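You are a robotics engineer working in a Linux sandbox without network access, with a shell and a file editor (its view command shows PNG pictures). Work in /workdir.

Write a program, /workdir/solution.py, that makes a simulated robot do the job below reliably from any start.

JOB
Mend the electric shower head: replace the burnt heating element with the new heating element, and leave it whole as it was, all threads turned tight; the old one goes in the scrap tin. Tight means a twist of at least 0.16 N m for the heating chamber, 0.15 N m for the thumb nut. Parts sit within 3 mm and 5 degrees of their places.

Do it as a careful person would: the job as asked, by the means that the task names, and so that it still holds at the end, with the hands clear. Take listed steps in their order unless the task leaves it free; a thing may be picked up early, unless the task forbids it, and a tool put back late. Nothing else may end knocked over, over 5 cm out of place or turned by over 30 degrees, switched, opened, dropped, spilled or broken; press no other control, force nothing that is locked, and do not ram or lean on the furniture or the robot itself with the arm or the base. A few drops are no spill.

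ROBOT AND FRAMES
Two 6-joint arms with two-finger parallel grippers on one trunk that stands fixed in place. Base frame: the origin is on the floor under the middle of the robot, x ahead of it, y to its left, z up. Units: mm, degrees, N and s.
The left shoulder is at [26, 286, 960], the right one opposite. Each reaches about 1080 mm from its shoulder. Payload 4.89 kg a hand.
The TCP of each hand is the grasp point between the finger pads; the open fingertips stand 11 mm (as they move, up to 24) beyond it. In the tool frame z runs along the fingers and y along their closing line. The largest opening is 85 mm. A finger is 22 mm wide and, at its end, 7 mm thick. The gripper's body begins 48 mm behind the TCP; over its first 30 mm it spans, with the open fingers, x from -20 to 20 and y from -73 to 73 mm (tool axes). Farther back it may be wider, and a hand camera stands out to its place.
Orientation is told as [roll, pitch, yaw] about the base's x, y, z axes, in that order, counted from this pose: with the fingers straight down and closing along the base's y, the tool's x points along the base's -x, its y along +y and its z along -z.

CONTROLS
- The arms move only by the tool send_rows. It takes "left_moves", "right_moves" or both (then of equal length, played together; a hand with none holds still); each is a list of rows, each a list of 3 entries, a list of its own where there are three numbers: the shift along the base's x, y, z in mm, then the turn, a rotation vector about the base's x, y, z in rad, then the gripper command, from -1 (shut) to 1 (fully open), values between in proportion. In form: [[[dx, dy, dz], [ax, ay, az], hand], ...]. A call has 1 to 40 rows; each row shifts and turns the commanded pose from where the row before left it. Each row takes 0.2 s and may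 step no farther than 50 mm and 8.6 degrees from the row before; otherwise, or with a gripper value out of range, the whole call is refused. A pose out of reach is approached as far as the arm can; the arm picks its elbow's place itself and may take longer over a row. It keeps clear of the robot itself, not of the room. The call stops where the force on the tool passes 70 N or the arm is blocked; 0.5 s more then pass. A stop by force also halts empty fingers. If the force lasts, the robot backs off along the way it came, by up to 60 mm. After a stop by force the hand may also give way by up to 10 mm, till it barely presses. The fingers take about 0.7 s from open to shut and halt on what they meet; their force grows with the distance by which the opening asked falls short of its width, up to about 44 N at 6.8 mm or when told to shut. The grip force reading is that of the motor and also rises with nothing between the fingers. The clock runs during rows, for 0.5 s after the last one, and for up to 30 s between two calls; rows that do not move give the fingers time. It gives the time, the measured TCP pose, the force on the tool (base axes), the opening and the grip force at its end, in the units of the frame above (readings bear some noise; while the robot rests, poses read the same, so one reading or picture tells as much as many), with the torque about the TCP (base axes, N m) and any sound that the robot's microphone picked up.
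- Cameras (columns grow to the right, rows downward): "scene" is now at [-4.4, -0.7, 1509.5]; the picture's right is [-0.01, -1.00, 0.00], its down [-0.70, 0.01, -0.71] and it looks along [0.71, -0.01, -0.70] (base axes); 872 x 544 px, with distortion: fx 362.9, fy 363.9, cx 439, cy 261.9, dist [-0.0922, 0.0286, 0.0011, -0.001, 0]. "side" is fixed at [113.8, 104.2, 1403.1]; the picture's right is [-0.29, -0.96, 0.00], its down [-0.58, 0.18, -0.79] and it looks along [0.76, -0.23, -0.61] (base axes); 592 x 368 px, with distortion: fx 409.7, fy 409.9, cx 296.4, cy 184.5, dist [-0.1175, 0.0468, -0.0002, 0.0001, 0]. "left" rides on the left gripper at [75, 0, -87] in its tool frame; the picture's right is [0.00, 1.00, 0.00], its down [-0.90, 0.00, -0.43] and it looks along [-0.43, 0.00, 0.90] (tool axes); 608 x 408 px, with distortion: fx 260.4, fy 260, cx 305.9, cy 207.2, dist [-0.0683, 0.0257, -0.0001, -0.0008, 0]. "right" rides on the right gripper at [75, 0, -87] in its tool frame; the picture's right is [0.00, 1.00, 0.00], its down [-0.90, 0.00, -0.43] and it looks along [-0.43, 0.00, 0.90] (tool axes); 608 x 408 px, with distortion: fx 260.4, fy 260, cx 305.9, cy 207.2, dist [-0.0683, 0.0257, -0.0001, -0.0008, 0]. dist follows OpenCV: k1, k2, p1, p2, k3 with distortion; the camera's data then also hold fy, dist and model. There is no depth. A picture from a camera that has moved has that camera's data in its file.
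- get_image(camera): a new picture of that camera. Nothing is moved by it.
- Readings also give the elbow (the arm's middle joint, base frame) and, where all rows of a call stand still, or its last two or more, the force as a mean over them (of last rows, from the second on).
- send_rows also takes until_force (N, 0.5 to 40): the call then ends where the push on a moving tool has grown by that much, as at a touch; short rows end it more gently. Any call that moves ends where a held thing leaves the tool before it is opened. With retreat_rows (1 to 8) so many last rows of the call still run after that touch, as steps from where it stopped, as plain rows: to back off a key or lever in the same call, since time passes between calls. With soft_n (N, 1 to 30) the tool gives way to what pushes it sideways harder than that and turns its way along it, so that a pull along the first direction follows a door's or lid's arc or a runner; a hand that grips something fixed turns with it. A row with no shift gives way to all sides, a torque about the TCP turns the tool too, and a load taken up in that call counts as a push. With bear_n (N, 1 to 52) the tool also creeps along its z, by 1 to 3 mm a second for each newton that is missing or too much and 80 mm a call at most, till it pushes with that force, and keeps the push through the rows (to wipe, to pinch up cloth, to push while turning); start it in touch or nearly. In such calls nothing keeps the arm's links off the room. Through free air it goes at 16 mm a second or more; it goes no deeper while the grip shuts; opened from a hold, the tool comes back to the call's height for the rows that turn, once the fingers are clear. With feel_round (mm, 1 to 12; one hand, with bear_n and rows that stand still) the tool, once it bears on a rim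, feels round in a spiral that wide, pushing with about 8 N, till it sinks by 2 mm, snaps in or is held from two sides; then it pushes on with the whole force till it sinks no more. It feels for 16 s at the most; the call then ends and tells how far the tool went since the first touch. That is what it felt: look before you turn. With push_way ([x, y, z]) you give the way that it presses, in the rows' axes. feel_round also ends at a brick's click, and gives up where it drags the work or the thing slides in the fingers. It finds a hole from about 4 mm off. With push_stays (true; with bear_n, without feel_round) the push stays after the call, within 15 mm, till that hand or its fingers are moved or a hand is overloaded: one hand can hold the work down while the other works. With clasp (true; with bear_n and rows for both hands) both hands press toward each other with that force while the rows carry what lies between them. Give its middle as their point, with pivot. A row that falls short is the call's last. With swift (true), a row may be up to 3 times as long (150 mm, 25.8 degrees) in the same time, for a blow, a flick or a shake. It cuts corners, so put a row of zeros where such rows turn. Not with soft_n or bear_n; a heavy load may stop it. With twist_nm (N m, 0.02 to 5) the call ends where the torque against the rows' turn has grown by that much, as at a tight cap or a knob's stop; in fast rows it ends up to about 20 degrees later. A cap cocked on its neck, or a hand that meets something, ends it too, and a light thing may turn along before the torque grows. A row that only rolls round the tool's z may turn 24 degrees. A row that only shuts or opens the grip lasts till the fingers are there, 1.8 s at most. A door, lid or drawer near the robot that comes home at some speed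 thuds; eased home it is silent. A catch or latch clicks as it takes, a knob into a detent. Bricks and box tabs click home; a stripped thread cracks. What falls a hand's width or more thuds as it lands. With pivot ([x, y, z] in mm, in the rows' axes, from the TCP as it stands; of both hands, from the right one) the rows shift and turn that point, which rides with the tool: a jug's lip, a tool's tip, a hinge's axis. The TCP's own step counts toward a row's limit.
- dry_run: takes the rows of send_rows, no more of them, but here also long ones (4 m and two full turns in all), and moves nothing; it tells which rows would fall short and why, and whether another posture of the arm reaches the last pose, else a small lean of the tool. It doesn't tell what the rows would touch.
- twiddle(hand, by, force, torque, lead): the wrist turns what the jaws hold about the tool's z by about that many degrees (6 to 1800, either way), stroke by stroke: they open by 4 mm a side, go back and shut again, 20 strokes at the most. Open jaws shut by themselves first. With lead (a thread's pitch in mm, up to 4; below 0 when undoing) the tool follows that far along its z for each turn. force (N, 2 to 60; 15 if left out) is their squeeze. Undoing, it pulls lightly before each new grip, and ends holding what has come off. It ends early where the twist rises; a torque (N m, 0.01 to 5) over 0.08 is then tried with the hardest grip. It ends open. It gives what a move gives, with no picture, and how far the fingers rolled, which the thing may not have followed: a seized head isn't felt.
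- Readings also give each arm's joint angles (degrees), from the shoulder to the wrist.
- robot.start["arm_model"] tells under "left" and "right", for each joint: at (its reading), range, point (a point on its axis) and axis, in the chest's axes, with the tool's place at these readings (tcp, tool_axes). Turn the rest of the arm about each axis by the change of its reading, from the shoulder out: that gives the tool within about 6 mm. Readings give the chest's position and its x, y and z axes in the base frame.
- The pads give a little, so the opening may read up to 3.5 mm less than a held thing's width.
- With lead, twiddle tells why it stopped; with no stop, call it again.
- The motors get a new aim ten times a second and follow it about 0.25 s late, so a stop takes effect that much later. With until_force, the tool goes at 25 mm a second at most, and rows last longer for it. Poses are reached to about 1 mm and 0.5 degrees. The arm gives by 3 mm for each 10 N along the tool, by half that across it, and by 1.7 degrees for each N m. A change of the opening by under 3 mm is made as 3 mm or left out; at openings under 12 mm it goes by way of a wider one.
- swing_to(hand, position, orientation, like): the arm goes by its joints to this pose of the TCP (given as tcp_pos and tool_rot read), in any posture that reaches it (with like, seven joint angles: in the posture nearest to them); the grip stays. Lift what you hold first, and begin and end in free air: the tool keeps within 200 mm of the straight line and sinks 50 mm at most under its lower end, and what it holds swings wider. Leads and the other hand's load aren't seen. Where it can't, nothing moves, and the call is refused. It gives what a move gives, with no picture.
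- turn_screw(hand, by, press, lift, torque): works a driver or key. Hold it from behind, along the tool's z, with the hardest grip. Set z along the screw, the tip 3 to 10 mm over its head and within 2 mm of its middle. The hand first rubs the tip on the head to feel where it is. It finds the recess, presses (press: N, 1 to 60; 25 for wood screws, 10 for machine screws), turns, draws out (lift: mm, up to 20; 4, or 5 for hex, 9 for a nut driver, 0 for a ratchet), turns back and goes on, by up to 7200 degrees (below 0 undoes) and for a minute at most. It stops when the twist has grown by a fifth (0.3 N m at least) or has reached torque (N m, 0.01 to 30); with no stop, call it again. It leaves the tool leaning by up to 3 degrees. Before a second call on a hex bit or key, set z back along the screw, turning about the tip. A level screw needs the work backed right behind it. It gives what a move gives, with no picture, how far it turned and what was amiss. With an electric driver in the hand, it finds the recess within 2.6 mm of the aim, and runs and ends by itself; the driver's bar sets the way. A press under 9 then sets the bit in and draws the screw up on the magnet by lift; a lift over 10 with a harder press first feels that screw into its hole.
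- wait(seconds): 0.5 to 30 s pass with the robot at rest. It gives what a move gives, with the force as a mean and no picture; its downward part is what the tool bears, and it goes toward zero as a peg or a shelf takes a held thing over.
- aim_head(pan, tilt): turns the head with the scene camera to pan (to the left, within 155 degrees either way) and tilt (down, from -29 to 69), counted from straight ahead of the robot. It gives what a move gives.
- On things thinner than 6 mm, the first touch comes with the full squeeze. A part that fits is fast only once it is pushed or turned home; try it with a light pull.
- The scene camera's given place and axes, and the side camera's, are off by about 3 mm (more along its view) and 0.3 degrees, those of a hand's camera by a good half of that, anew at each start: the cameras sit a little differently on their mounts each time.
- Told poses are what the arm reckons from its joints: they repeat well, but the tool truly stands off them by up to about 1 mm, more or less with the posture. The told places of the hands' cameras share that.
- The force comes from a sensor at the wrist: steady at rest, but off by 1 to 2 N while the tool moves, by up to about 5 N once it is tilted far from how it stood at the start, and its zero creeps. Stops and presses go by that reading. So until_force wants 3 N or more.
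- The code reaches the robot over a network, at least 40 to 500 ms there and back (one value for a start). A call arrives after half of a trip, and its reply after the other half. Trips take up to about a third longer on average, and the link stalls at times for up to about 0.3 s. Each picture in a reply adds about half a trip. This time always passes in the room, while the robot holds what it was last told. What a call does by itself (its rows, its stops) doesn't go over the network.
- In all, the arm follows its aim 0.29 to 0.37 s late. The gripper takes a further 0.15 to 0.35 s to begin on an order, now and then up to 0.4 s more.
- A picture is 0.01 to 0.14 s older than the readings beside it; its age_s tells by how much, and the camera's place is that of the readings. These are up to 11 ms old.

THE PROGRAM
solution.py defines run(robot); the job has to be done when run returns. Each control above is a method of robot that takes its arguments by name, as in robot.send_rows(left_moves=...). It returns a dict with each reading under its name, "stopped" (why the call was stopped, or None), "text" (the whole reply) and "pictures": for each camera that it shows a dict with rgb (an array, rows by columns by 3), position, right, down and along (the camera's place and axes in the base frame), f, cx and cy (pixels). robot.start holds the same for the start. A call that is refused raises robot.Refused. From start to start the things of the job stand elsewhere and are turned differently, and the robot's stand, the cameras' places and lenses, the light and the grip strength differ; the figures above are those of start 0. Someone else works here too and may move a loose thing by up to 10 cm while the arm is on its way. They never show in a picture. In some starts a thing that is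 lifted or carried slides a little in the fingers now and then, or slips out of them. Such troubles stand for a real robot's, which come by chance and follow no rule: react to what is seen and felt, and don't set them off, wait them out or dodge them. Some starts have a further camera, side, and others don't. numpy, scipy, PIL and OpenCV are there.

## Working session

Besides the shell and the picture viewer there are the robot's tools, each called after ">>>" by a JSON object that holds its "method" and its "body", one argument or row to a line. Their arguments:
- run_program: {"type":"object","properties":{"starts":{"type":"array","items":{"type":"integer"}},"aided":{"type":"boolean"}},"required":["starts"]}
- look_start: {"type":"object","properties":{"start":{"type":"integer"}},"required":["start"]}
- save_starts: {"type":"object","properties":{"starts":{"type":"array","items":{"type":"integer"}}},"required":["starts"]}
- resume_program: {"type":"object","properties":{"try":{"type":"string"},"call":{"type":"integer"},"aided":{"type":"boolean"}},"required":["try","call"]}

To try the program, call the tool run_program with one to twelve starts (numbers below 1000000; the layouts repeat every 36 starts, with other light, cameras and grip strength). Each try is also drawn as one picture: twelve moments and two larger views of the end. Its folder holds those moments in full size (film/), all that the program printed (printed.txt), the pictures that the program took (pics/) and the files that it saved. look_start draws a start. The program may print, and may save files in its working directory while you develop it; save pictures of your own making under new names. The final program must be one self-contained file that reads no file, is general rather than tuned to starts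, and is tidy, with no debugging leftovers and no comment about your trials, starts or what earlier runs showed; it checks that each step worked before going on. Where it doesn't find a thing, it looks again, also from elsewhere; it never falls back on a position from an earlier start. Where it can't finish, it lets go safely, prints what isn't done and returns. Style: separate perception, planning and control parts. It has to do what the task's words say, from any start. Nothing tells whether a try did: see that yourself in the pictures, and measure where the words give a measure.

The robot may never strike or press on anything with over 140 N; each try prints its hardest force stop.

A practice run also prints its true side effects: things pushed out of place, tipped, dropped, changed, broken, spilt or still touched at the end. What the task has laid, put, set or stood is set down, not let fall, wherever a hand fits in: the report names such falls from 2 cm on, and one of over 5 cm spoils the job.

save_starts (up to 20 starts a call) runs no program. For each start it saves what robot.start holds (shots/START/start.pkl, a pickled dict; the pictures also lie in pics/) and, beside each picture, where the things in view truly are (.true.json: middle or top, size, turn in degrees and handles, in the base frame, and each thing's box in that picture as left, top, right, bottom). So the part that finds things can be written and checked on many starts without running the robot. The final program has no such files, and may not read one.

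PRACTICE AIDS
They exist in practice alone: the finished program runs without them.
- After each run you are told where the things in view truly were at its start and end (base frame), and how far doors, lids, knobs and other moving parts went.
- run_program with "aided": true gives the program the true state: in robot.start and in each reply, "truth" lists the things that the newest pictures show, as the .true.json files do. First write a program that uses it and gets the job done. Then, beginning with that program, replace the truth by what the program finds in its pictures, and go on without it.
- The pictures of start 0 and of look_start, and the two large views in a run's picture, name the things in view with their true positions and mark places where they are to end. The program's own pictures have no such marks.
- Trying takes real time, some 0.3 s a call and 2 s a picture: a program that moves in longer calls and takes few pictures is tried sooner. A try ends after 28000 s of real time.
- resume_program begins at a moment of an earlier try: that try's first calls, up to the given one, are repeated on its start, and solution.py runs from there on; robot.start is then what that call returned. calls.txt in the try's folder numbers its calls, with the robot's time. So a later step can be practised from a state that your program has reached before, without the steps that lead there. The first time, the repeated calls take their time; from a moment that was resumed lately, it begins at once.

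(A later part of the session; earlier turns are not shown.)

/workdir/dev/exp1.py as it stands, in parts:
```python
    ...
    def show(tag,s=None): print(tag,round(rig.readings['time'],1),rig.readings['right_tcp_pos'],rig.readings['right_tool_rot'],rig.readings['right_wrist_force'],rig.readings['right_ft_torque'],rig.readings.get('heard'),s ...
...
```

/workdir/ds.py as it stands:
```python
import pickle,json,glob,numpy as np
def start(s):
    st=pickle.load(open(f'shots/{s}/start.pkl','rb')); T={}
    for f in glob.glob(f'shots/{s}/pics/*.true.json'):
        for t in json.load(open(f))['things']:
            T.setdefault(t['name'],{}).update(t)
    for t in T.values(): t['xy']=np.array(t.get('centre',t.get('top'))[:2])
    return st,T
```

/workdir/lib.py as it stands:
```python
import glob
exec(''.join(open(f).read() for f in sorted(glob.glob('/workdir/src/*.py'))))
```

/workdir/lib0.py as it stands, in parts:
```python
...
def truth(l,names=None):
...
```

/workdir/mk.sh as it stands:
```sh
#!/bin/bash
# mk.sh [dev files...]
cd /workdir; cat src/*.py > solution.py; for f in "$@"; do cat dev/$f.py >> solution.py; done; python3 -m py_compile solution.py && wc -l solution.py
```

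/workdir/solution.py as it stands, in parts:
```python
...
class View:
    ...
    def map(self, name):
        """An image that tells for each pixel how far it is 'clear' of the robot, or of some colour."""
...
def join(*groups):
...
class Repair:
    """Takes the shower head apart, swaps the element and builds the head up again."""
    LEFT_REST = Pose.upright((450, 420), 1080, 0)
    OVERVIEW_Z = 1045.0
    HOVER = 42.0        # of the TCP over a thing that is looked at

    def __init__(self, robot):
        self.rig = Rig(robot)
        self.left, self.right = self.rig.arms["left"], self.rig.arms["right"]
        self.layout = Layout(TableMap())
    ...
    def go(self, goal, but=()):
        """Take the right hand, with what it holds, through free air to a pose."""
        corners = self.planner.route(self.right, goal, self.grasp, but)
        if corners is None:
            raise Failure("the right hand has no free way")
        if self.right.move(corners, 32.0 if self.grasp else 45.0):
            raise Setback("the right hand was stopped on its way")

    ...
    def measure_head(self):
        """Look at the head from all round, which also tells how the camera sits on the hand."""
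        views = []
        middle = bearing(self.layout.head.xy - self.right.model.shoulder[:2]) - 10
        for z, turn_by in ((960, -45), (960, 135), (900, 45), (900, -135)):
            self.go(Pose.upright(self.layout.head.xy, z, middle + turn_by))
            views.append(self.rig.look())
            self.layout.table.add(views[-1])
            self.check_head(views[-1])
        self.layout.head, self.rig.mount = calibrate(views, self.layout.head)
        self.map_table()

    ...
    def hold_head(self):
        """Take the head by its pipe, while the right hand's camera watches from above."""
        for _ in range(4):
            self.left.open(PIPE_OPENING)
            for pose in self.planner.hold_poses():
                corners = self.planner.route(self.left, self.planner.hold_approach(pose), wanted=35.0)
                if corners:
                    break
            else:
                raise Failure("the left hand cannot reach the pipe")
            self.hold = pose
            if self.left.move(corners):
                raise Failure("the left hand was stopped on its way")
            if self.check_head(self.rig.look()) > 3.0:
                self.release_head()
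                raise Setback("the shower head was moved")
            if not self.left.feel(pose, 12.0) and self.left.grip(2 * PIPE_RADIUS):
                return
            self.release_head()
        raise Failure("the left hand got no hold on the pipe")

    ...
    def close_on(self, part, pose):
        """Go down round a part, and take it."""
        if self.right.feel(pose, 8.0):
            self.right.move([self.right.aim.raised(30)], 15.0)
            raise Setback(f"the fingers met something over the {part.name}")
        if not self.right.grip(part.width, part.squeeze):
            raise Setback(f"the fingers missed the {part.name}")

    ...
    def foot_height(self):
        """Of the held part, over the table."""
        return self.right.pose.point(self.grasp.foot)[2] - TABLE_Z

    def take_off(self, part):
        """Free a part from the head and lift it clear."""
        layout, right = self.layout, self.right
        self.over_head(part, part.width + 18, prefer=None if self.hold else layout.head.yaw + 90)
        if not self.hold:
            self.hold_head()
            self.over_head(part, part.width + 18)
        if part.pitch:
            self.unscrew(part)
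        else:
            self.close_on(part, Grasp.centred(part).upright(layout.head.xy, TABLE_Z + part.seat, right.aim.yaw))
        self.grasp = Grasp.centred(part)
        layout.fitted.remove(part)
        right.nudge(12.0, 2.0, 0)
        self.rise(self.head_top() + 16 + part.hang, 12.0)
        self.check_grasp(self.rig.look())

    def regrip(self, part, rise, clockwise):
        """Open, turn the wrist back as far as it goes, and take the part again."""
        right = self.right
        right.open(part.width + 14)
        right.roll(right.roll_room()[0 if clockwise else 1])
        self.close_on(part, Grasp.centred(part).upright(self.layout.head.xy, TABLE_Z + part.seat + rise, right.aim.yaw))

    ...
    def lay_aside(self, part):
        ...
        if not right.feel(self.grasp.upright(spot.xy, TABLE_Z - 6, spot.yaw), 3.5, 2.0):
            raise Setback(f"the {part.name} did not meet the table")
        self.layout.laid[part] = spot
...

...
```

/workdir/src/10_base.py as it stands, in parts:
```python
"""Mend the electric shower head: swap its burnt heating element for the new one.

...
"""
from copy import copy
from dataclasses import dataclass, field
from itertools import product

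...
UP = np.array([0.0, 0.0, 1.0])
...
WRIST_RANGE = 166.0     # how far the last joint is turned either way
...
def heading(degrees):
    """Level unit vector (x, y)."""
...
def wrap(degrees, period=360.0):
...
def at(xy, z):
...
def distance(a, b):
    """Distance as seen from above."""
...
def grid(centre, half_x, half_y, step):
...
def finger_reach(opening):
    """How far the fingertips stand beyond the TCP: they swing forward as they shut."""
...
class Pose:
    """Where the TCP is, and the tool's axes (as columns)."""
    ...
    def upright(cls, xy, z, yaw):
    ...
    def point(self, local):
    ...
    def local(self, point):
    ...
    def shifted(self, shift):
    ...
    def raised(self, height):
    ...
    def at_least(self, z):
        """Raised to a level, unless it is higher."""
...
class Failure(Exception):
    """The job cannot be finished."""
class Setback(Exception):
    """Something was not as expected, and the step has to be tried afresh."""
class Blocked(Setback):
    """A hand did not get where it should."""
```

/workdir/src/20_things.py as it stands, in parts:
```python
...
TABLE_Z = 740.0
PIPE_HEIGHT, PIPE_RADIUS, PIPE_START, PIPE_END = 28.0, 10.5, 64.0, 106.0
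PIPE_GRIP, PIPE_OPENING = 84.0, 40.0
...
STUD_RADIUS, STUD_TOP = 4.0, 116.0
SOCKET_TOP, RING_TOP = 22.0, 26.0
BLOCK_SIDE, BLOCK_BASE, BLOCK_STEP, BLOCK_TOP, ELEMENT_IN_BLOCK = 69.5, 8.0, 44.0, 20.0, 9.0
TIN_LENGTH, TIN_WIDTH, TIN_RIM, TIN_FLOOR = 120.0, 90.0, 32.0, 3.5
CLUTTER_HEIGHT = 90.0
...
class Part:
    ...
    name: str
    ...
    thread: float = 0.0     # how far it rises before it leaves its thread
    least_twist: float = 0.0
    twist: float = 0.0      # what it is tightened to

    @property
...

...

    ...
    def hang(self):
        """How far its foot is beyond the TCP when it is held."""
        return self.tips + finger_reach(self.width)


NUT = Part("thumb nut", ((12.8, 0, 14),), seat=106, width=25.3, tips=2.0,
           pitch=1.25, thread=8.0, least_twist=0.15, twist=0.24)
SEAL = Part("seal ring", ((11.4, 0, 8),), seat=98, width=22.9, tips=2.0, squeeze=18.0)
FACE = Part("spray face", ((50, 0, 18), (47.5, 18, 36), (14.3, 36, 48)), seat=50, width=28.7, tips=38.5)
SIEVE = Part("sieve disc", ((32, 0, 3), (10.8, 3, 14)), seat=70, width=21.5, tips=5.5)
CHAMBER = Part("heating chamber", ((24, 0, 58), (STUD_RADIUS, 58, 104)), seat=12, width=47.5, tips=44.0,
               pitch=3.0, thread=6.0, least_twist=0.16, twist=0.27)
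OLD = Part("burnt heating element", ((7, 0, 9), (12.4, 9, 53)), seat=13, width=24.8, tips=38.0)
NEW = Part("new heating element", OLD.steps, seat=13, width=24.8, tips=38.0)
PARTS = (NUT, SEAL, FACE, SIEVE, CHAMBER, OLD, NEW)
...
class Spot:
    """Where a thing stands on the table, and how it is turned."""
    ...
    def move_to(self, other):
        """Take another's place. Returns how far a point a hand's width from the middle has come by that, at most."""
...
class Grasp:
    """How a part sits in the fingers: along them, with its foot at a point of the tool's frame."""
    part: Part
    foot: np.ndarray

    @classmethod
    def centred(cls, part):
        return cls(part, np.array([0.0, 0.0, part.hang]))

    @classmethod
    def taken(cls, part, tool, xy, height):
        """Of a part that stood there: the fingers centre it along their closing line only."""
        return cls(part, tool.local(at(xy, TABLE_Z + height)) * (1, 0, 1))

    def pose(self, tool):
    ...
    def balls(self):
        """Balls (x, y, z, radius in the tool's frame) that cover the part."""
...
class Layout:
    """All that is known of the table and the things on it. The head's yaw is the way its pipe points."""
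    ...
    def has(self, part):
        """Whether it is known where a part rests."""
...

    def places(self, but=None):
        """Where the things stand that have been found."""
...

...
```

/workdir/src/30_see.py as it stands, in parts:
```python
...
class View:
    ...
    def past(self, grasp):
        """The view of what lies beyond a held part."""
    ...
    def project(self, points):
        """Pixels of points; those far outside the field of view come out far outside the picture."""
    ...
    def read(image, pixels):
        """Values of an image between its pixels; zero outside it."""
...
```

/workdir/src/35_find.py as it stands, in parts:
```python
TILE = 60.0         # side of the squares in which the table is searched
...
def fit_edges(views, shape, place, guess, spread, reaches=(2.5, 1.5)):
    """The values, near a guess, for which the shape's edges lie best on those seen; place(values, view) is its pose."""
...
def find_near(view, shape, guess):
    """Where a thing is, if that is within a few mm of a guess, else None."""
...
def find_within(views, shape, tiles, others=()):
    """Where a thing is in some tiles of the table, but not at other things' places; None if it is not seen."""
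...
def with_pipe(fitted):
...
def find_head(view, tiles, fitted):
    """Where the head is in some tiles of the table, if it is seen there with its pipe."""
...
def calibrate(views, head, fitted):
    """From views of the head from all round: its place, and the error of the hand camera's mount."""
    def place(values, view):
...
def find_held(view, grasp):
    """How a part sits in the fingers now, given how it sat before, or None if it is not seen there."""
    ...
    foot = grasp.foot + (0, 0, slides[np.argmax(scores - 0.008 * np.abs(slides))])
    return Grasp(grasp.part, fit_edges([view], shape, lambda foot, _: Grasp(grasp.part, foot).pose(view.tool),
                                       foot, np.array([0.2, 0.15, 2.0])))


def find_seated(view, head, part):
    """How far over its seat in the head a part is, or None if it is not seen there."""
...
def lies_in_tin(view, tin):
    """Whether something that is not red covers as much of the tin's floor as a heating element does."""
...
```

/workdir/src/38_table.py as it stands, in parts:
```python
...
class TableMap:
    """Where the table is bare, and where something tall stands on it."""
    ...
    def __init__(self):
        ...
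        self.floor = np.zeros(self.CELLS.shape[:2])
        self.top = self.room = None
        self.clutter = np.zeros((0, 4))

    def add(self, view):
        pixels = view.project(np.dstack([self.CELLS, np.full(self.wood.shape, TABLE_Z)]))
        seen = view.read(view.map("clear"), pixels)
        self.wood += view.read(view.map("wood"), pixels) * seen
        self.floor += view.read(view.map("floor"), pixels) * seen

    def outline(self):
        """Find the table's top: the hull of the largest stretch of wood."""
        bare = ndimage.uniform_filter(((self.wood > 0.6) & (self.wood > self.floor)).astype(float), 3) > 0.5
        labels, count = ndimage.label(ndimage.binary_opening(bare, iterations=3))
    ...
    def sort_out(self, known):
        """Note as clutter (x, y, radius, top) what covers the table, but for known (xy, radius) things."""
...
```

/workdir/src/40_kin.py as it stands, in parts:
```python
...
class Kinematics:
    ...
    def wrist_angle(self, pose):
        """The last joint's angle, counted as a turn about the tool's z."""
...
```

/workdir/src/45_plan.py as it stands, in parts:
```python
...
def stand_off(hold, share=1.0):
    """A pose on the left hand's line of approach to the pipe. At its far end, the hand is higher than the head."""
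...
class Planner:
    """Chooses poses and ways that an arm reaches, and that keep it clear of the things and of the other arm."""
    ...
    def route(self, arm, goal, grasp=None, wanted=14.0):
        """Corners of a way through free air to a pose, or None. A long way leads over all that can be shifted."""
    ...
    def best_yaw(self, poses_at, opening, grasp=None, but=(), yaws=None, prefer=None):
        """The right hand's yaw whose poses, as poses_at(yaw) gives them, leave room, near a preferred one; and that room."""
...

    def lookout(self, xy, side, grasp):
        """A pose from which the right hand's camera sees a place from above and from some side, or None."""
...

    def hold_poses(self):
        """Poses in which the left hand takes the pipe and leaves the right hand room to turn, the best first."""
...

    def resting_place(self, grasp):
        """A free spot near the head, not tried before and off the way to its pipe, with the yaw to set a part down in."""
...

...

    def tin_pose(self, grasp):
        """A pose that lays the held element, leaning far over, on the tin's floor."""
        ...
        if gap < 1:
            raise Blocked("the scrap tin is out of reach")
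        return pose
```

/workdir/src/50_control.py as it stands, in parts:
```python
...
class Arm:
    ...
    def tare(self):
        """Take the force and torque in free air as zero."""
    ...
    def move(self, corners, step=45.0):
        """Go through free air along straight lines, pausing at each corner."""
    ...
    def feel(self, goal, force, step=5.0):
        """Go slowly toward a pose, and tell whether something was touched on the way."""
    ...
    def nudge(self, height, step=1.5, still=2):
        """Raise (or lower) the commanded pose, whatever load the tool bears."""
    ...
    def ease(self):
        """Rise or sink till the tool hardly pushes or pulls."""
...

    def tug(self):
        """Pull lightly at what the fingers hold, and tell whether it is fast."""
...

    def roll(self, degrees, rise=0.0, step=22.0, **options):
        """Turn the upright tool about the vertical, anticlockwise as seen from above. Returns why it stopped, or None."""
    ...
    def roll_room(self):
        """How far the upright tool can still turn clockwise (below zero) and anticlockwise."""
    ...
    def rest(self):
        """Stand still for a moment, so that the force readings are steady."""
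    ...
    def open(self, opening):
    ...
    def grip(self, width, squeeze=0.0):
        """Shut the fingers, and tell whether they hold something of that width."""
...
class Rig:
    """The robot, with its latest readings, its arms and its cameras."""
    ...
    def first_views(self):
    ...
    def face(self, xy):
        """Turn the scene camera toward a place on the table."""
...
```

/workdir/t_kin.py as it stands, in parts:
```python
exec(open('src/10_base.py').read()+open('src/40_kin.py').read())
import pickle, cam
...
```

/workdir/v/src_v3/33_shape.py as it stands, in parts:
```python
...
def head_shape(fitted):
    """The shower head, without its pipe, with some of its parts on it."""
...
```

```bash
cd /workdir && python3 - <<'EOF'
def sub(path, old, new, count=1):
    s=open(path).read()
    assert old in s, (path, old)
    open(path,'w').write(s.replace(old,new,count))
sub('src/20_things.py','''    foot: np.ndarray

    @classmethod''','''    foot: np.ndarray
    spin: float = 0.0       # the part's yaw less the tool's

    @classmethod''')
sub('src/20_things.py','''    def taken(cls, part, tool, xy, height):
        """Of a part that stood there: the fingers centre it along their closing line only."""
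        return cls(part, tool.local(at(xy, TABLE_Z + height)) * (1, 0, 1))
''','''    def taken(cls, part, tool, spot, height):
        """Of a part that stood so high over a spot. The fingers centre it along their closing line only."""
        return cls(part, tool.local(spot.point(0, 0, height)) * (1, 0, 1), spot.yaw - tool.yaw)
''')
sub('src/35_find.py','''    return Grasp(grasp.part, fit_edges([view], shape, lambda foot, _: Grasp(grasp.part, foot).pose(view.tool),
                                       foot, np.array([0.2, 0.15, 2.0])))
''','''    foot = fit_edges([view], shape, lambda foot, _: Grasp(grasp.part, foot).pose(view.tool), foot, np.array([0.2, 0.15, 2.0]))
    return Grasp(grasp.part, foot, grasp.spin)
''')
sub('src/10_base.py','from copy import copy\n','from contextlib import suppress\nfrom copy import copy\n')
sub('src/45_plan.py','''    def lookout(self''','''    def turned_back(self, xy):
        """The yaw from which the upright right hand has most room to turn clockwise over a place."""
        pose = Pose.upright(xy, TABLE_Z + STUD_TOP, self.outward(xy))
        return pose.yaw + self.right.model.wrist_angle(pose) + WRIST_RANGE

    def lookout(self''')
sub('src/45_plan.py','''    def resting_place(self''','''    def way_to_pipe(self):
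        """The best pose to hold the pipe in, and the left hand's way to its stand-off."""
        for pose in self.hold_poses():
            corners = self.route(self.left, stand_off(pose), wanted=35.0)
            if corners:
                return pose, corners
        raise Failure("the left hand cannot reach the shower head's pipe")

    def resting_place(self''')
EOF
cat > src/60_job.py <<'EOF'


# ======================================================================================
# The job
# ======================================================================================

class Bench:
    """The robot at its table: it gets the hands about, and keeps track of where the things are."""
    LEFT_REST = Pose.upright((450, 420), 1080, 0)
    OVERVIEW = 305.0    # height of the TCP over the table at which the hand passes over everything
    HOVER = 42.0        # height of the TCP over a thing that is looked at

    def __init__(self, robot):
        self.rig = Rig(robot)
        self.left, self.right = self.rig.arms["left"], self.rig.arms["right"]
        self.layout = Layout(TableMap())
        self.planner = Planner(self.layout, self.rig.arms)
        self.grasp = None

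    # ---- getting about ----

    def go(self, goal):
        """Take the right hand, with what it holds, through free air to a pose."""
        corners = self.planner.route(self.right, goal, self.grasp)
        if corners is None:
            raise Blocked("the right hand has no free way")
        self.right.move(corners, 32.0 if self.grasp else 45.0)

    def rise(self, height, step=15.0):
        """Take the right hand straight up to a height over the table."""
        self.right.move([self.right.aim.at_least(TABLE_Z + height)], step)

    def foot_height(self):
        """Of the held part, over the table."""
        return self.right.pose.point(self.grasp.foot)[2] - TABLE_Z

    def hold_head(self):
        """Take the head by its pipe, while the right hand's camera watches from above."""
        left, head = self.left, self.layout.head
        left.open(PIPE_OPENING)
        pose, corners = self.planner.way_to_pipe()
        left.move(corners)
        before = copy(head)
        seen = self.see_head(self.look())
        pose = pose.turned(UP, head.yaw - before.yaw, before.pose.position).shifted(at(head.xy - before.xy, 0))
        if not seen or left.feel(pose, 12.0) or not left.grip(2 * PIPE_RADIUS):
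            self.release_head()
            self.seek_head()
            raise Setback("the shower head's pipe was not where it had been")

    def release_head(self):
        """Let go of the pipe, and take the left hand out of the way."""
        left = self.left
        if left.held_width or left.opening < PIPE_OPENING:
            left.open(PIPE_OPENING)
        if left.pose.position[2] < TABLE_Z + STUD_TOP + HEADROOM:
            left.move([stand_off(left.aim)], 15.0)
        left.move(self.planner.route(left, self.LEFT_REST, wanted=35.0) or [self.LEFT_REST])

    # ---- looking ----

    def look(self):
        """A view from the right hand. It also tells how a held part sits in the fingers."""
        view = self.rig.look("right")
        if self.grasp:
            self.grasp = find_held(view, self.grasp) or self.grasp
            return view.past(self.grasp)
        return view

    def views_of(self, xy, sides):
        """Views of a place from above, from one side after another."""
        for side in sides:
            pose = self.planner.lookout(xy, side, self.grasp)
            if pose and self.planner.route(self.right, pose, self.grasp):
                self.go(pose)
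                yield self.look()

    def seek(self, name, near, find):
        """Look for a thing round a place, and then all over the table; find(view, tiles) gives its spot or None."""
        tiles = self.layout.table.tiles()
        elsewhere = sorted(self.layout.table.tiles(4 * TILE), key=lambda xy: distance(xy, near))
        for count, xy in enumerate([near, near] + elsewhere):
            if count == 1:
                self.release_head()
            for view in self.views_of(xy, ((0, 100, -100), (180, 50, -50), (0,))[min(count, 2)]):
                spot = find(view, tiles[np.linalg.norm(tiles - xy, axis=1) < (150 if count == 0 else 220)])
                if spot:
                    return spot
        raise Failure(f"the {name} is nowhere to be seen")

    def seek_thing(self, name, shape, spot):
        others = self.layout.places(but=spot)
        spot.move_to(self.seek(name, spot.xy, lambda view, tiles: find_within([view], shape, tiles, others)))

    def seek_head(self):
        head, fitted = self.layout.head, self.layout.fitted
        head.move_to(self.seek("shower head", head.xy, lambda view, tiles: find_head(view, tiles, fitted)))

    def see_head(self, view):
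        """Correct the head's place, and tell whether it is seen there."""
        seen = find_near(view, with_pipe(self.layout.fitted), self.layout.head)
        if seen:
            self.layout.head.move_to(seen)
        return bool(seen)

    def hover(self, name, shape, spot, pose_over):
        """Bring the right hand over a thing and see just where it is. If it has been moved, follow it."""
        for attempt in range(5):
            self.go(pose_over(attempt))
            seen = find_near(self.look(), shape, spot)
            if not seen:
                self.seek_thing(name, shape, spot)
            elif spot.move_to(seen) < 5.0:
                return
        raise Setback(f"the {name} was not seen from close by")

    def survey(self):
        """Find the table and the things on it."""
        layout, table = self.layout, self.layout.table
        views = self.rig.first_views()
        table.add(views)
        head = find_within(views, head_shape(layout.fitted), table.tiles())
        middle = head.xy if head else table.tiles().mean(0)
        outward = self.planner.outward(middle)
        self.left.move([self.LEFT_REST])
        self.right.move([Pose.upright(middle - 130 * heading(outward), TABLE_Z + self.OVERVIEW, outward)])
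        self.rig.face(middle)
        views += [self.rig.look("scene"), self.look()]
        table.add(views[-2:])
        layout.head = find_within(views, head_shape(layout.fitted), table.tiles()) or Spot(middle)
        layout.block = find_within(views, BLOCK, table.tiles(), layout.places()) or Spot(middle)
        layout.tin = find_within(views, TIN, table.tiles(), layout.places()) or Spot(middle)
        layout.map_clutter()
        self.seek_head()
        self.measure_head()
        self.seek_thing("spare element", BLOCK, layout.block)
        self.seek_thing("scrap tin", TIN, layout.tin)
        layout.map_clutter()

    def measure_head(self):
        """Look at the head from all round, which also tells how the camera sits on the hand."""
        layout, head, views = self.layout, self.layout.head, []
        middle = self.planner.outward(head.xy) - 10
        for height, side in ((220, -45), (220, 135), (160, 45), (160, -135)):
            self.go(Pose.upright(head.xy, TABLE_Z + height, middle + side))
            views.append(self.look())
        layout.table.add(views)
        views = [view for view in views if self.see_head(view)]
        if len(views) < 3:
            raise Setback("the shower head was not seen from all round")
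        spot, self.rig.mount = calibrate(views, head, layout.fitted)
        head.move_to(spot)

    def see_in_tin(self):
        """Whether something lies in the scrap tin, as seen from where the hand is or else from other sides."""
        tin = self.layout.tin
        for view in chain([self.look()], self.views_of(tin.xy, (0, 60, -60))):
            seen = find_near(view, TIN, tin)
            if seen and lies_in_tin(view, seen):
                return True
        return False

    def locate(self, part):
        """Find a part that has got away below the right hand."""
        layout, spot = self.layout, Spot(self.right.pose.position[:2])
        if distance(spot.xy, layout.head.xy) < 30 and find_seated(self.look(), layout.head, part) is not None:
            layout.fitted.append(part)
        elif part is NEW and distance(spot.xy, layout.block.xy) < 30 and find_near(self.look(), SPARE, layout.block):
            layout.in_block.append(part)
        elif part is OLD and distance(spot.xy, layout.tin.xy) < 150 and self.see_in_tin():
            layout.in_tin.append(part)
        else:
            self.seek_thing(part.name, SHAPES[part], spot)
            layout.laid[part] = spot


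class Repair(Bench):
    """Takes the shower head apart, swaps the element and builds the head up again."""
    TRIES = 6
    SPOTS_CLOSE_BY = sorted(grid((0, 0), 1.8, 1.8, 0.9).reshape(-1, 2), key=np.linalg.norm)[:21]

    def run(self):
        outer = (NUT, SEAL, FACE, SIEVE, CHAMBER)
        steps = ([("take off", part, self.lay_aside) for part in outer]
                 + [("scrap", OLD, self.scrap), ("plug in", NEW, self.plug_in)]
                 + [("put back", part, self.put_on) for part in reversed(outer)])
        try:
            self.persist(self.survey)
            while steps:
                self.persist(self.bring, *steps[0][1:])
                steps.pop(0)
        except Exception as error:
            print(f"Stopped: {error}. Not done: " + ", ".join(f"{verb} the {part.name}" for verb, part, _ in steps) + ".")
        self.withdraw()

    def persist(self, step, *arguments):
        """Do a step, and after a setback do it afresh."""
        setback = None
        for _ in range(self.TRIES):
            try:
                if setback:
                    self.get_clear(isinstance(setback, Blocked))
                return step(*arguments)
            except Setback as error:
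                print(f"Setback: {error}.")
                setback = error
        raise Failure(setback)

    def get_clear(self, blocked):
        """Lift the right hand clear, with a part only if that is loose. If a way was blocked, clear the left hand away."""
        right = self.right
        if self.grasp and (not right.held_width or self.grasp.part in self.layout.fitted):
            right.open(self.grasp.part.width + 16)
            self.grasp = None
        self.rise(self.layout.tallest + HEADROOM + (self.grasp.foot[2] if self.grasp else self.HOVER))
        if blocked:
            self.release_head()

    def withdraw(self):
        """Put down what is still held, and take both hands clear."""
        with suppress(Exception):
            self.get_clear(False)
            if self.grasp:
                self.lay_aside(self.grasp.part)
        with suppress(Exception):
            if self.right.held_width:
                self.right.feel(self.right.aim.raised(-self.foot_height() - 5), 4.0)
                self.let_go(self.layout.tallest)
        with suppress(Exception):
            self.release_head()
        with suppress(Exception):
            self.rise(220.0)

    def bring(self, part, deliver):
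        """Take a part from wherever it is, and deliver it."""
        layout = self.layout
        if not self.grasp and not layout.has(part):
            self.locate(part)
        if part in layout.fitted:
            self.take_off(part)
        elif part in layout.laid or part in layout.in_block:
            self.pick_up(part)
        if self.grasp:
            deliver(part)

    # ---- taking and letting go ----

    def close_on(self, part, spot, height):
        """Go down round a part that stands so high over a spot, and take it."""
        right = self.right
        if right.feel(Grasp.centred(part).upright(spot.xy, height, right.aim.yaw), 8.0):
            raise Setback(f"the fingers met something over the {part.name}")
        if not right.grip(part.width, part.squeeze):
            right.open(part.width + 16)
            raise Setback(f"the fingers missed the {part.name}")
        self.grasp = Grasp.taken(part, right.pose, spot, height)

    def let_go(self, top):
        """Open the fingers, and rise over a height."""
        self.right.open(self.grasp.part.width + 16)
        self.grasp = None
        self.rise(top + self.HOVER, 20.0)

    # ---- at the table ----

    def over_part(self, part, spot, shape, height):
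        """Bring the open right hand over a part that stands so high over a spot, turned so that it can go down round it."""
        def poses_at(yaw):
            lifts = (0, 20, part.height + 10 + self.HOVER - part.hang)
            return [Grasp.centred(part).upright(spot.xy, height + lift, yaw) for lift in lifts]

        def pose_over(attempt):
            yaw, room = self.planner.best_yaw(poses_at, self.right.opening, but=(part,), prefer=self.right.aim.yaw + 30 * attempt)
            if room < 12 and self.left.held_width:
                self.release_head()
                return pose_over(attempt)
            return poses_at(yaw)[-1]

        self.hover(part.name, shape, spot, pose_over)

    def lay_aside(self, part):
        if not self.left.held_width:
            self.over_head(part)
        spot = self.planner.resting_place(self.grasp)
        self.go(self.grasp.upright(spot.xy, HEADROOM + 4, spot.yaw))
        self.look()
        if not self.right.feel(self.grasp.upright(spot.xy, -9, spot.yaw), 3.5, 2.5) or self.foot_height() > 9:
            raise Setback(f"the {part.name} did not meet the table")
        spot = self.layout.laid[part] = Spot(spot.xy, spot.yaw + self.grasp.spin)
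        self.let_go(part.height + 10)
        if not find_near(self.look(), SHAPES[part], spot):
            self.seek_thing(part.name, SHAPES[part], spot)

    def pick_up(self, part):
        """Take a part from the table or, the spare element, from its block."""
        layout, right = self.layout, self.right
        spare = part in layout.in_block
        spot, shape, height = (layout.block, BLOCK, ELEMENT_IN_BLOCK) if spare else (layout.laid[part], SHAPES[part], 0.0)
        right.open(part.width + 24)
        self.over_part(part, spot, shape, height)
        self.close_on(part, spot, height)
        layout.take(part)
        self.rise(height + HEADROOM + part.hang, 6.0)
        if spare:
            self.rise(height + 54 + part.hang)
            slot = find_near(self.look(), SLOT, spot) or spot
            self.grasp.spin = slot.yaw - right.pose.yaw

    def scrap(self, part):
        right, tin = self.right, self.layout.tin
        self.hover("scrap tin", TIN, tin, lambda attempt: self.planner.tin_pose(self.grasp).raised(70 + 15 * attempt))
        pose = self.planner.tin_pose(self.grasp)
        self.go(pose.raised(70))
        right.move([pose.raised(14)], 15.0)
        right.feel(pose.raised(-12), 3.5, 2.0)
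        self.let_go(right.aim.position[2] - TABLE_Z + 40)
        if not self.see_in_tin():
            raise Setback(f"the {part.name} was not seen in the scrap tin")
        self.layout.in_tin.append(part)

    # ---- at the head ----

    def over_head(self, part, yaws=None, prefer=None):
        """Have the left hand hold the head, and bring the right one over it, turned so that it can go down to a part's seat."""
        layout, newly_held = self.layout, not self.left.held_width

        def pose_over(yaws, prefer):
            grasp = self.grasp or Grasp.centred(part)
            over = layout.head_top + (HEADROOM if self.grasp else self.HOVER - part.hang)
            yaw, _ = self.planner.best_yaw(lambda yaw: [grasp.upright(layout.head.xy, height, yaw) for height in (over, part.seat)],
                                           part.width + 18, but=PARTS, yaws=yaws, prefer=prefer)
            return grasp.upright(layout.head.xy, over, yaw)

        if newly_held:
            self.go(pose_over(layout.head.yaw + np.array([90.0, -90.0]), None))
            self.hold_head()
        self.go(pose_over(yaws, prefer))
        view = self.look()
        if newly_held or FACE not in layout.fitted:     # the face has too much play to tell a small shift by
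            self.see_head(view)

    def take_off(self, part):
        """Free a part from the head and lift it clear."""
        layout = self.layout
        self.right.open(part.width + 18)
        self.over_head(part)
        if part.pitch:
            self.unscrew(part)
        else:
            self.close_on(part, layout.head, part.seat)
        layout.take(part)
        self.right.nudge(12.0, 2.0, 0)
        self.rise(layout.head_top + HEADROOM + self.grasp.foot[2], 12.0)

    def regrip(self, part, rise, clockwise):
        """Open, turn the wrist as far as it goes one way, and take a part again that stands so high over its seat."""
        right = self.right
        right.open(part.width + 14)
        self.grasp = None
        right.roll(right.roll_room()[0 if clockwise else 1], still=3)
        right.tare()
        self.close_on(part, self.layout.head, part.seat + rise)

    def unscrew(self, part):
        right, rise = self.right, 0.0
        for stroke in range(part.strokes):
            self.regrip(part, min(rise, part.thread), clockwise=True)
            if stroke == 0:
                right.roll(30.0, step=5.0)
            turn_by = right.roll_room()[1]
            right.roll(turn_by, part.pitch * turn_by / 360, 18.0)
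            rise += part.pitch * turn_by / 360
            if rise > part.thread - 1.5 * part.pitch and not right.tug():
                return
        raise Setback(f"the {part.name} did not come off its thread")

    def lower_into_place(self, yaw, rim, has_gone_in):
        """Lower the held part past a rim till it rests, there and at spots close by, till has_gone_in(count of tries)."""
        right, part, head = self.right, self.grasp.part, self.layout.head
        right.tare()
        if right.feel(self.grasp.upright(head.xy, rim + 10, yaw), 6.0):
            raise Setback(f"the {part.name} met something over its place")
        for count, offset in enumerate(self.SPOTS_CLOSE_BY):
            right.move([self.grasp.upright(head.xy + offset, rim + 5, yaw)], 12.0)
            right.feel(self.grasp.upright(head.xy + offset, part.seat + part.thread - 9, yaw), 4.0, 2.5)
            if has_gone_in(count):
                return
            right.nudge(4.0, 4.0, 0)
        raise Setback(f"the {part.name} did not go into its place")

    def leave_fitted(self, part):
        """Let go of a part on the head, and see that it does not stand proud."""
        self.let_go(self.layout.head_top)
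        rise = find_seated(self.look(), self.layout.head, part)
        if rise is not None and rise > 3.5:
            raise Setback(f"the {part.name} was not down on its seat")

    def plug_in(self, part):
        """The element's blade goes into a slot that runs along the pipe."""
        right, head = self.right, self.layout.head
        self.over_head(part, head.yaw - self.grasp.spin + np.array([0.0, 180.0]))
        yaw = right.aim.yaw + wrap(head.yaw - self.grasp.spin - right.aim.yaw, 180)
        self.lower_into_place(yaw, SOCKET_TOP, lambda count: self.foot_height() < SOCKET_TOP - 4 or self.wind_in(21 + 14 * (count // 2)))
        self.rig.heard = ""
        for _ in range(16):
            right.nudge(-1.5, still=3)
            if right.lift > (20.0 if self.rig.heard else 32.0):
                break
        right.ease()
        if not self.rig.heard and not right.tug():
            raise Setback(f"the {part.name} did not snap in")
        self.layout.fitted.append(part)
        self.leave_fitted(part)

    def wind_in(self, reach):
        """Turn the element to and fro on the socket's rim, with a light push, and tell whether its blade drops in."""
        right, start, turned = self.right, self.foot_height(), 0
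        least, most = right.roll_room()
        for goal in (*range(-7, -min(reach, 91) - 1, -7), *range(0, min(reach, 91) + 1, 7)):
            if least < goal < most:
                right.roll(goal - turned, step=1.2 if abs(goal - turned) < 10 else 4.0, bear_n=5.0)
                turned = goal
            if self.foot_height() < start - 3.0:
                right.untwist()
                return True
        return False

    def put_on(self, part):
        layout, right = self.layout, self.right
        rim = {CHAMBER: RING_TOP, FACE: STUD_TOP - FACE_ROOF, NUT: STUD_TOP + 3}.get(part, STUD_TOP)
        if part.pitch:
            self.over_head(part, [self.planner.turned_back(layout.head.xy)])
            self.lower_into_place(right.aim.yaw, rim, lambda _: self.catch_thread(part))
        else:
            self.over_head(part, prefer=layout.head.yaw - self.grasp.spin)
            self.lower_into_place(right.aim.yaw, rim, lambda _: self.foot_height() < (rim + part.seat) / 2)
        layout.fitted.append(part)
        if part.pitch:
            self.screw_on(part)
        self.leave_fitted(part)

    def catch_thread(self, part):
        """Turn a part clockwise with a light push, and tell whether its thread has taken."""
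        self.right.roll(self.right.roll_room()[0], step=part.pace, bear_n=4.0, twist_nm=0.11)
        return self.right.tug()

    def screw_on(self, part):
        right, rise = self.right, part.thread - part.pitch * WRIST_RANGE / 180
        for _ in range(part.strokes):
            self.regrip(part, max(rise, 0.0), clockwise=False)
            turn_by = right.roll_room()[0]
            if right.roll(turn_by, part.pitch * turn_by / 360, part.pace, twist_nm=0.11) and self.tighten(part):
                return
            rise += part.pitch * turn_by / 360
        raise Setback(f"the {part.name} did not come tight")

    def tighten(self, part):
        """Turn on in small steps, and tell whether the twist has come well over what is asked for."""
        right, most = self.right, 0.0
        for count in range(60):
            if right.roll_room()[0] > -3:
                self.regrip(part, 0.0, clockwise=False)
            right.roll(-3.0, still=3)
            most = max(most, right.twist)
            slipping = right.twist < most - 0.07
            if most > part.twist or slipping and most > part.least_twist + 0.07:
                return True
            if count > 10 and most < 0.08:
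                return False
        return most > part.least_twist + 0.03


def run(robot):
    Repair(robot).run()
EOF
python3 - <<'EOF'
def sub(path, old, new, count=1):
    s=open(path).read()
    assert old in s, (path, old)
    open(path,'w').write(s.replace(old,new,count))
P='/workdir/src/'
sub(P+'10_base.py','from itertools import product','from itertools import chain, product')
sub(P+'20_things.py','''SOCKET_TOP, RING_TOP = 22.0, 26.0
''','''SOCKET_TOP, RING_TOP = 22.0, 26.0
FACE_ROOF = 32.0    # depth of the spray face's hollow
''')
sub(P+'20_things.py','''    least_twist: float = 0.0
    twist: float = 0.0      # what it is tightened to
''','''    pace: float = 0.0       # how far it is screwed on in one row
    least_twist: float = 0.0
    twist: float = 0.0      # what it is tightened to
''')
sub(P+'20_things.py','''        return self.tips + finger_reach(self.width)
''','''        return self.tips + finger_reach(self.width)

    @property
    def strokes(self):
        """How many strokes of the wrist are ample for its thread."""
        return int(self.thread / self.pitch * 180 / WRIST_RANGE) + 5
''')
sub(P+'20_things.py','thread=8.0, least','thread=8.0, pace=14.0, least')
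sub(P+'20_things.py','thread=6.0, least_twist=0.16, twist=0.27','thread=6.0, pace=9.0, least_twist=0.16, twist=0.25')
sub(P+'20_things.py','''    def places(self, but=None):''','''    def take(self, part):
        """Note that a part has been taken from where it rested."""
        self.laid.pop(part, None)
        for parts in (self.fitted, self.in_block):
            if part in parts:
                parts.remove(part)

    def map_clutter(self):
        self.table.sort_out([(self.head.xy, 125), (self.block.xy, 65), (self.tin.xy, 100)])

    def places(self, but=None):''')
sub(P+'38_table.py','''    def add(self, view):
        pixels = view.project(np.dstack([self.CELLS, np.full(self.wood.shape, TABLE_Z)]))
        seen = view.read(view.map("clear"), pixels)
        self.wood += view.read(view.map("wood"), pixels) * seen
        self.floor += view.read(view.map("floor"), pixels) * seen

    def outline(self):
        """Find the table's top: the hull of the largest stretch of wood."""
''','''    def add(self, views):
        """Take in what some views show. The table's top is the hull of the largest stretch of wood."""
        for view in views:
            pixels = view.project(np.dstack([self.CELLS, np.full(self.wood.shape, TABLE_Z)]))
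            seen = view.read(view.map("clear"), pixels)
            self.wood += view.read(view.map("wood"), pixels) * seen
            self.floor += view.read(view.map("floor"), pixels) * seen
''')
sub(P+'38_table.py','self.top = self.room = None','self.bare = self.top = self.room = None')
sub(P+'50_control.py','''    def tug(self):''','''    def untwist(self):
        """Turn till the tool hardly twists."""
        self.rest()
        for _ in range(8):
            if abs(self.twist) > 0.06:
                self.roll(1.5 * np.sign(self.twist), still=3)

    def tug(self):''')
sub(P+'60_job.py','''right.roll(right.roll_room()[0 if clockwise else 1], still=3)''','''right.roll(right.roll_room()[0 if clockwise else 1])''')
EOF
cat > dev/log.py <<'EOF'

# ---------------- dev: logging and data set ----------------
import pickle, sys, traceback, time
_n=[0]
_out=open('log.txt','w',buffering=1); _print=print
def log(*a): _print(*a,file=_out)
def print(*a):
    _print('[%d]'%_calls[0],*a); log('SAY',*a)
    if str(a[0]).startswith('Stopped'): log(traceback.format_exc())
_init=Bench.__init__; _job=[]
def _keep(self,robot): _job.append(self); _init(self,robot)
Bench.__init__=_keep
def _where():
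    f=sys._getframe(2); names=[]; part=''
    while f:
        s=f.f_locals.get('self')
        if type(s).__name__=='Repair' and f.f_code.co_name not in('run','go','<lambda>','persist','bring','look','pose_over','views_of'):
            names.append(f.f_code.co_name)
        p=f.f_locals.get('part')
        if isinstance(p,Part): part=p.name.split()[-1 if 'element' not in p.name else 0]+':'
        f=f.f_back
    return part+'/'.join(names[::-1])
_call=Rig.call; _last_truth={}; _calls=[0]
def _logged(self,control,**a):
    r=_call(self,control,**a); _calls[0]+=1
    h='left' if 'left_moves' in a else 'right'
    if control=='send_rows':
        rows=a[h+'_moves']; d=np.sum([x[0] for x in rows],0); w=np.degrees(np.sum([x[1] for x in rows],0))
        o=' '.join('%s=%s'%(k[:4],v) for k,v in a.items() if 'moves' not in k)
        st=r['stopped'] or ''
        st='TOUCH' if 'changed by as much' in st else 'TWIST' if 'torque grew' in st else st and 'STOP '+st[:230]
        s='%3d %.0f %s %s n%d %s %s g%.0f %s > p%s y%.0f F%s T%.2f w%.1f %s %s'%(_calls[0],r['time'],_where(),h[0].upper(),len(rows),'d%s'%d.round(1).tolist() if np.abs(d).max()>.05 else '','w%s'%w.round().astype(int).tolist() if np.abs(w).max()>.5 else '',(rows[-1][2]+1)*42.5,o,r[h+'_tcp_pos'],r[h+'_tool_rot'][2],r[h+'_wrist_force'],r[h+'_ft_torque'][2],r[h+'_gripper_width'],'HEARD '+str(r['heard']) if r.get('heard') else '',st)
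        log(' '.join(s.replace(', ',',').split()))
        odd=[k for k in r if not k.startswith(('time','left_','right_','chest','head','text','stopped','pictures','truth','heard','right joints','left joints'))]
        if odd: log('      ODD',{k:r[k] for k in odd})
    return r
Rig.call=_logged
_view=Rig.view; _truth={}
def _saved(self,camera,picture):
    v=_view(self,camera,picture); truth=self.readings.get('truth') or []
    v.truth={t['name']:t for t in truth}; _n[0]+=1; _truth.update(v.truth)
    job=_job[-1]
    L=job.layout; where=_where()
    rec=dict(camera=camera,where=where,pic={**picture,'rgb':cv2.imencode('.png',picture['rgb'])[1]},truth=v.truth,mount=self.mount,
        arms={h:(a.pose.position,a.pose.axes,a.opening,*a.balls()) for h,a in self.arms.items()},
        fitted=[p.name for p in L.fitted],laid={p.name:s.xy for p,s in L.laid.items()},held=job.grasp and job.grasp.part.name,foot=job.grasp and job.grasp.foot,
        head=L.head and (L.head.xy,L.head.yaw),block=L.block and (L.block.xy,L.block.yaw),tin=L.tin and (L.tin.xy,L.tin.yaw),hold=bool(job.left.held_width))
    pickle.dump(rec,open('d%03d.pkl'%_n[0],'wb'))
    line=''
    for name,t in v.truth.items():
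        c=np.array(t.get('centre',t.get('top')),float); old=_last_truth.get(name)
        if job.grasp and name==job.grasp.part.name:
            p=self.arms['right'].pose; line+=' | HELD foot %s tilt %s spin %s'%(((c-p.position)@p.axes+[0,0,job.grasp.part.height/2]).round(1).tolist(),t.get('tilt'),round(wrap(t.get('yaw',0)-p.yaw)))
        elif old is not None and (np.abs(old[0]-c)[:2 if 'tin' in name else 3].max()>1.5 or abs((old[1] or 0)-(t.get('tilt') or 0))>2):
            line+=' | NOW %s %s tilt %s yaw %s'%(name,c.tolist(),t.get('tilt'),t.get('yaw'))
        _last_truth[name]=(c,t.get('tilt'))
    log(('%3d PIC d%03d %s %s%s'%(_calls[0],_n[0],camera,where,line)).replace(', ',','))
    return v
Rig.view=_saved
def _fmt(x):
    if isinstance(x,Spot):
        best=min(_truth.values(),key=lambda t:distance(t.get('centre',t.get('top')),x.xy),default=None)
        return 'Spot(%.1f,%.1f,%.1f)'%(*x.xy,x.yaw)+(' true %s %s %s'%(best['name'],best.get('centre',best.get('top'))[:2],best.get('yaw')) if best else '')
    if isinstance(x,Grasp): return 'foot%s'%x.foot.round(1).tolist()
    if isinstance(x,tuple): return ' '.join(_fmt(y) for y in x)
    if isinstance(x,np.ndarray): return str(x.round(4).tolist())
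    return '%.1f'%x if isinstance(x,float) else str(x)
_depth=[0]
def _spy(name):
    f=globals()[name]
    def g(*a,**k):
        t=time.process_time(); _depth[0]+=1
        try: r=f(*a,**k)
        finally: _depth[0]-=1
        if not _depth[0]: log(('    = %s %s (%.1fs)'%(name,_fmt(r),time.process_time()-t)).replace(', ',','))
        return r
    globals()[name]=g
for _name in ('find_near','find_within','find_head','calibrate','find_held','find_seated','lies_in_tin'): _spy(_name)
EOF
./mk.sh log
```

```text
1852 solution.py
```

```bash
cd /workdir && python3 - <<'EOF'
def sub(path, old, new, count=1):
    s=open(path).read()
    assert old in s, (path, old)
    open(path,'w').write(s.replace(old,new,count))
P='/workdir/src/'
sub(P+'60_job.py','''        if not self.left.held_width:
            self.over_head(part)
        spot = self.planner''','''        spot = self.planner''')
sub(P+'60_job.py','''(20.0 if self.rig.heard else 32.0)''','''(20.0 if "snap" in self.rig.heard else 32.0)''')
sub(P+'60_job.py','''if not self.rig.heard and not''','''if "snap" not in self.rig.heard and not''')
EOF
./mk.sh log; python3 -m pyflakes solution.py 2>&1 | head; python3 - <<'EOF'
from lib import *
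import ds, time
for s in (0,3,145,108):
    st,T=ds.start(s)
    class R: start=st
    job=Repair(R)
    t=time.time(); V=job.rig.first_views(); job.layout.table.add(V); tiles=job.layout.table.tiles()
    h=find_within(V,head_shape(job.layout.fitted),tiles); b=find_within(V,BLOCK,tiles,[h.xy]); n=find_within(V,TIN,tiles,[h.xy])
    print(s,len(V),len(tiles),h and (h.xy-T['spray face']['xy']).round(1),b and (b.xy-T['spares block']['xy']).round(1),n and (n.xy-T['scrap tin']['xy']).round(1),round(time.time()-t,1), len(job.layout.table.tiles(240)))
EOF
```

```text
1850 solution.py
python3.13: No module named pyflakes
0 4 234 [0.2 1. ] [0.1 1.1] [-2.9 -4.4] 9.8 15
3 4 228 [0.4 1.3] [-2.4  0.6] [-1.8 -3.4] 11.2 15
145 4 221 [-0.1 -1.7] [-0.1 -1.4] [-5.9  2. ] 10.4 15
108 4 217 [-4.1 -3.6] [-4.3  0.9] [-4.5 -3.8] 9.9 14
```

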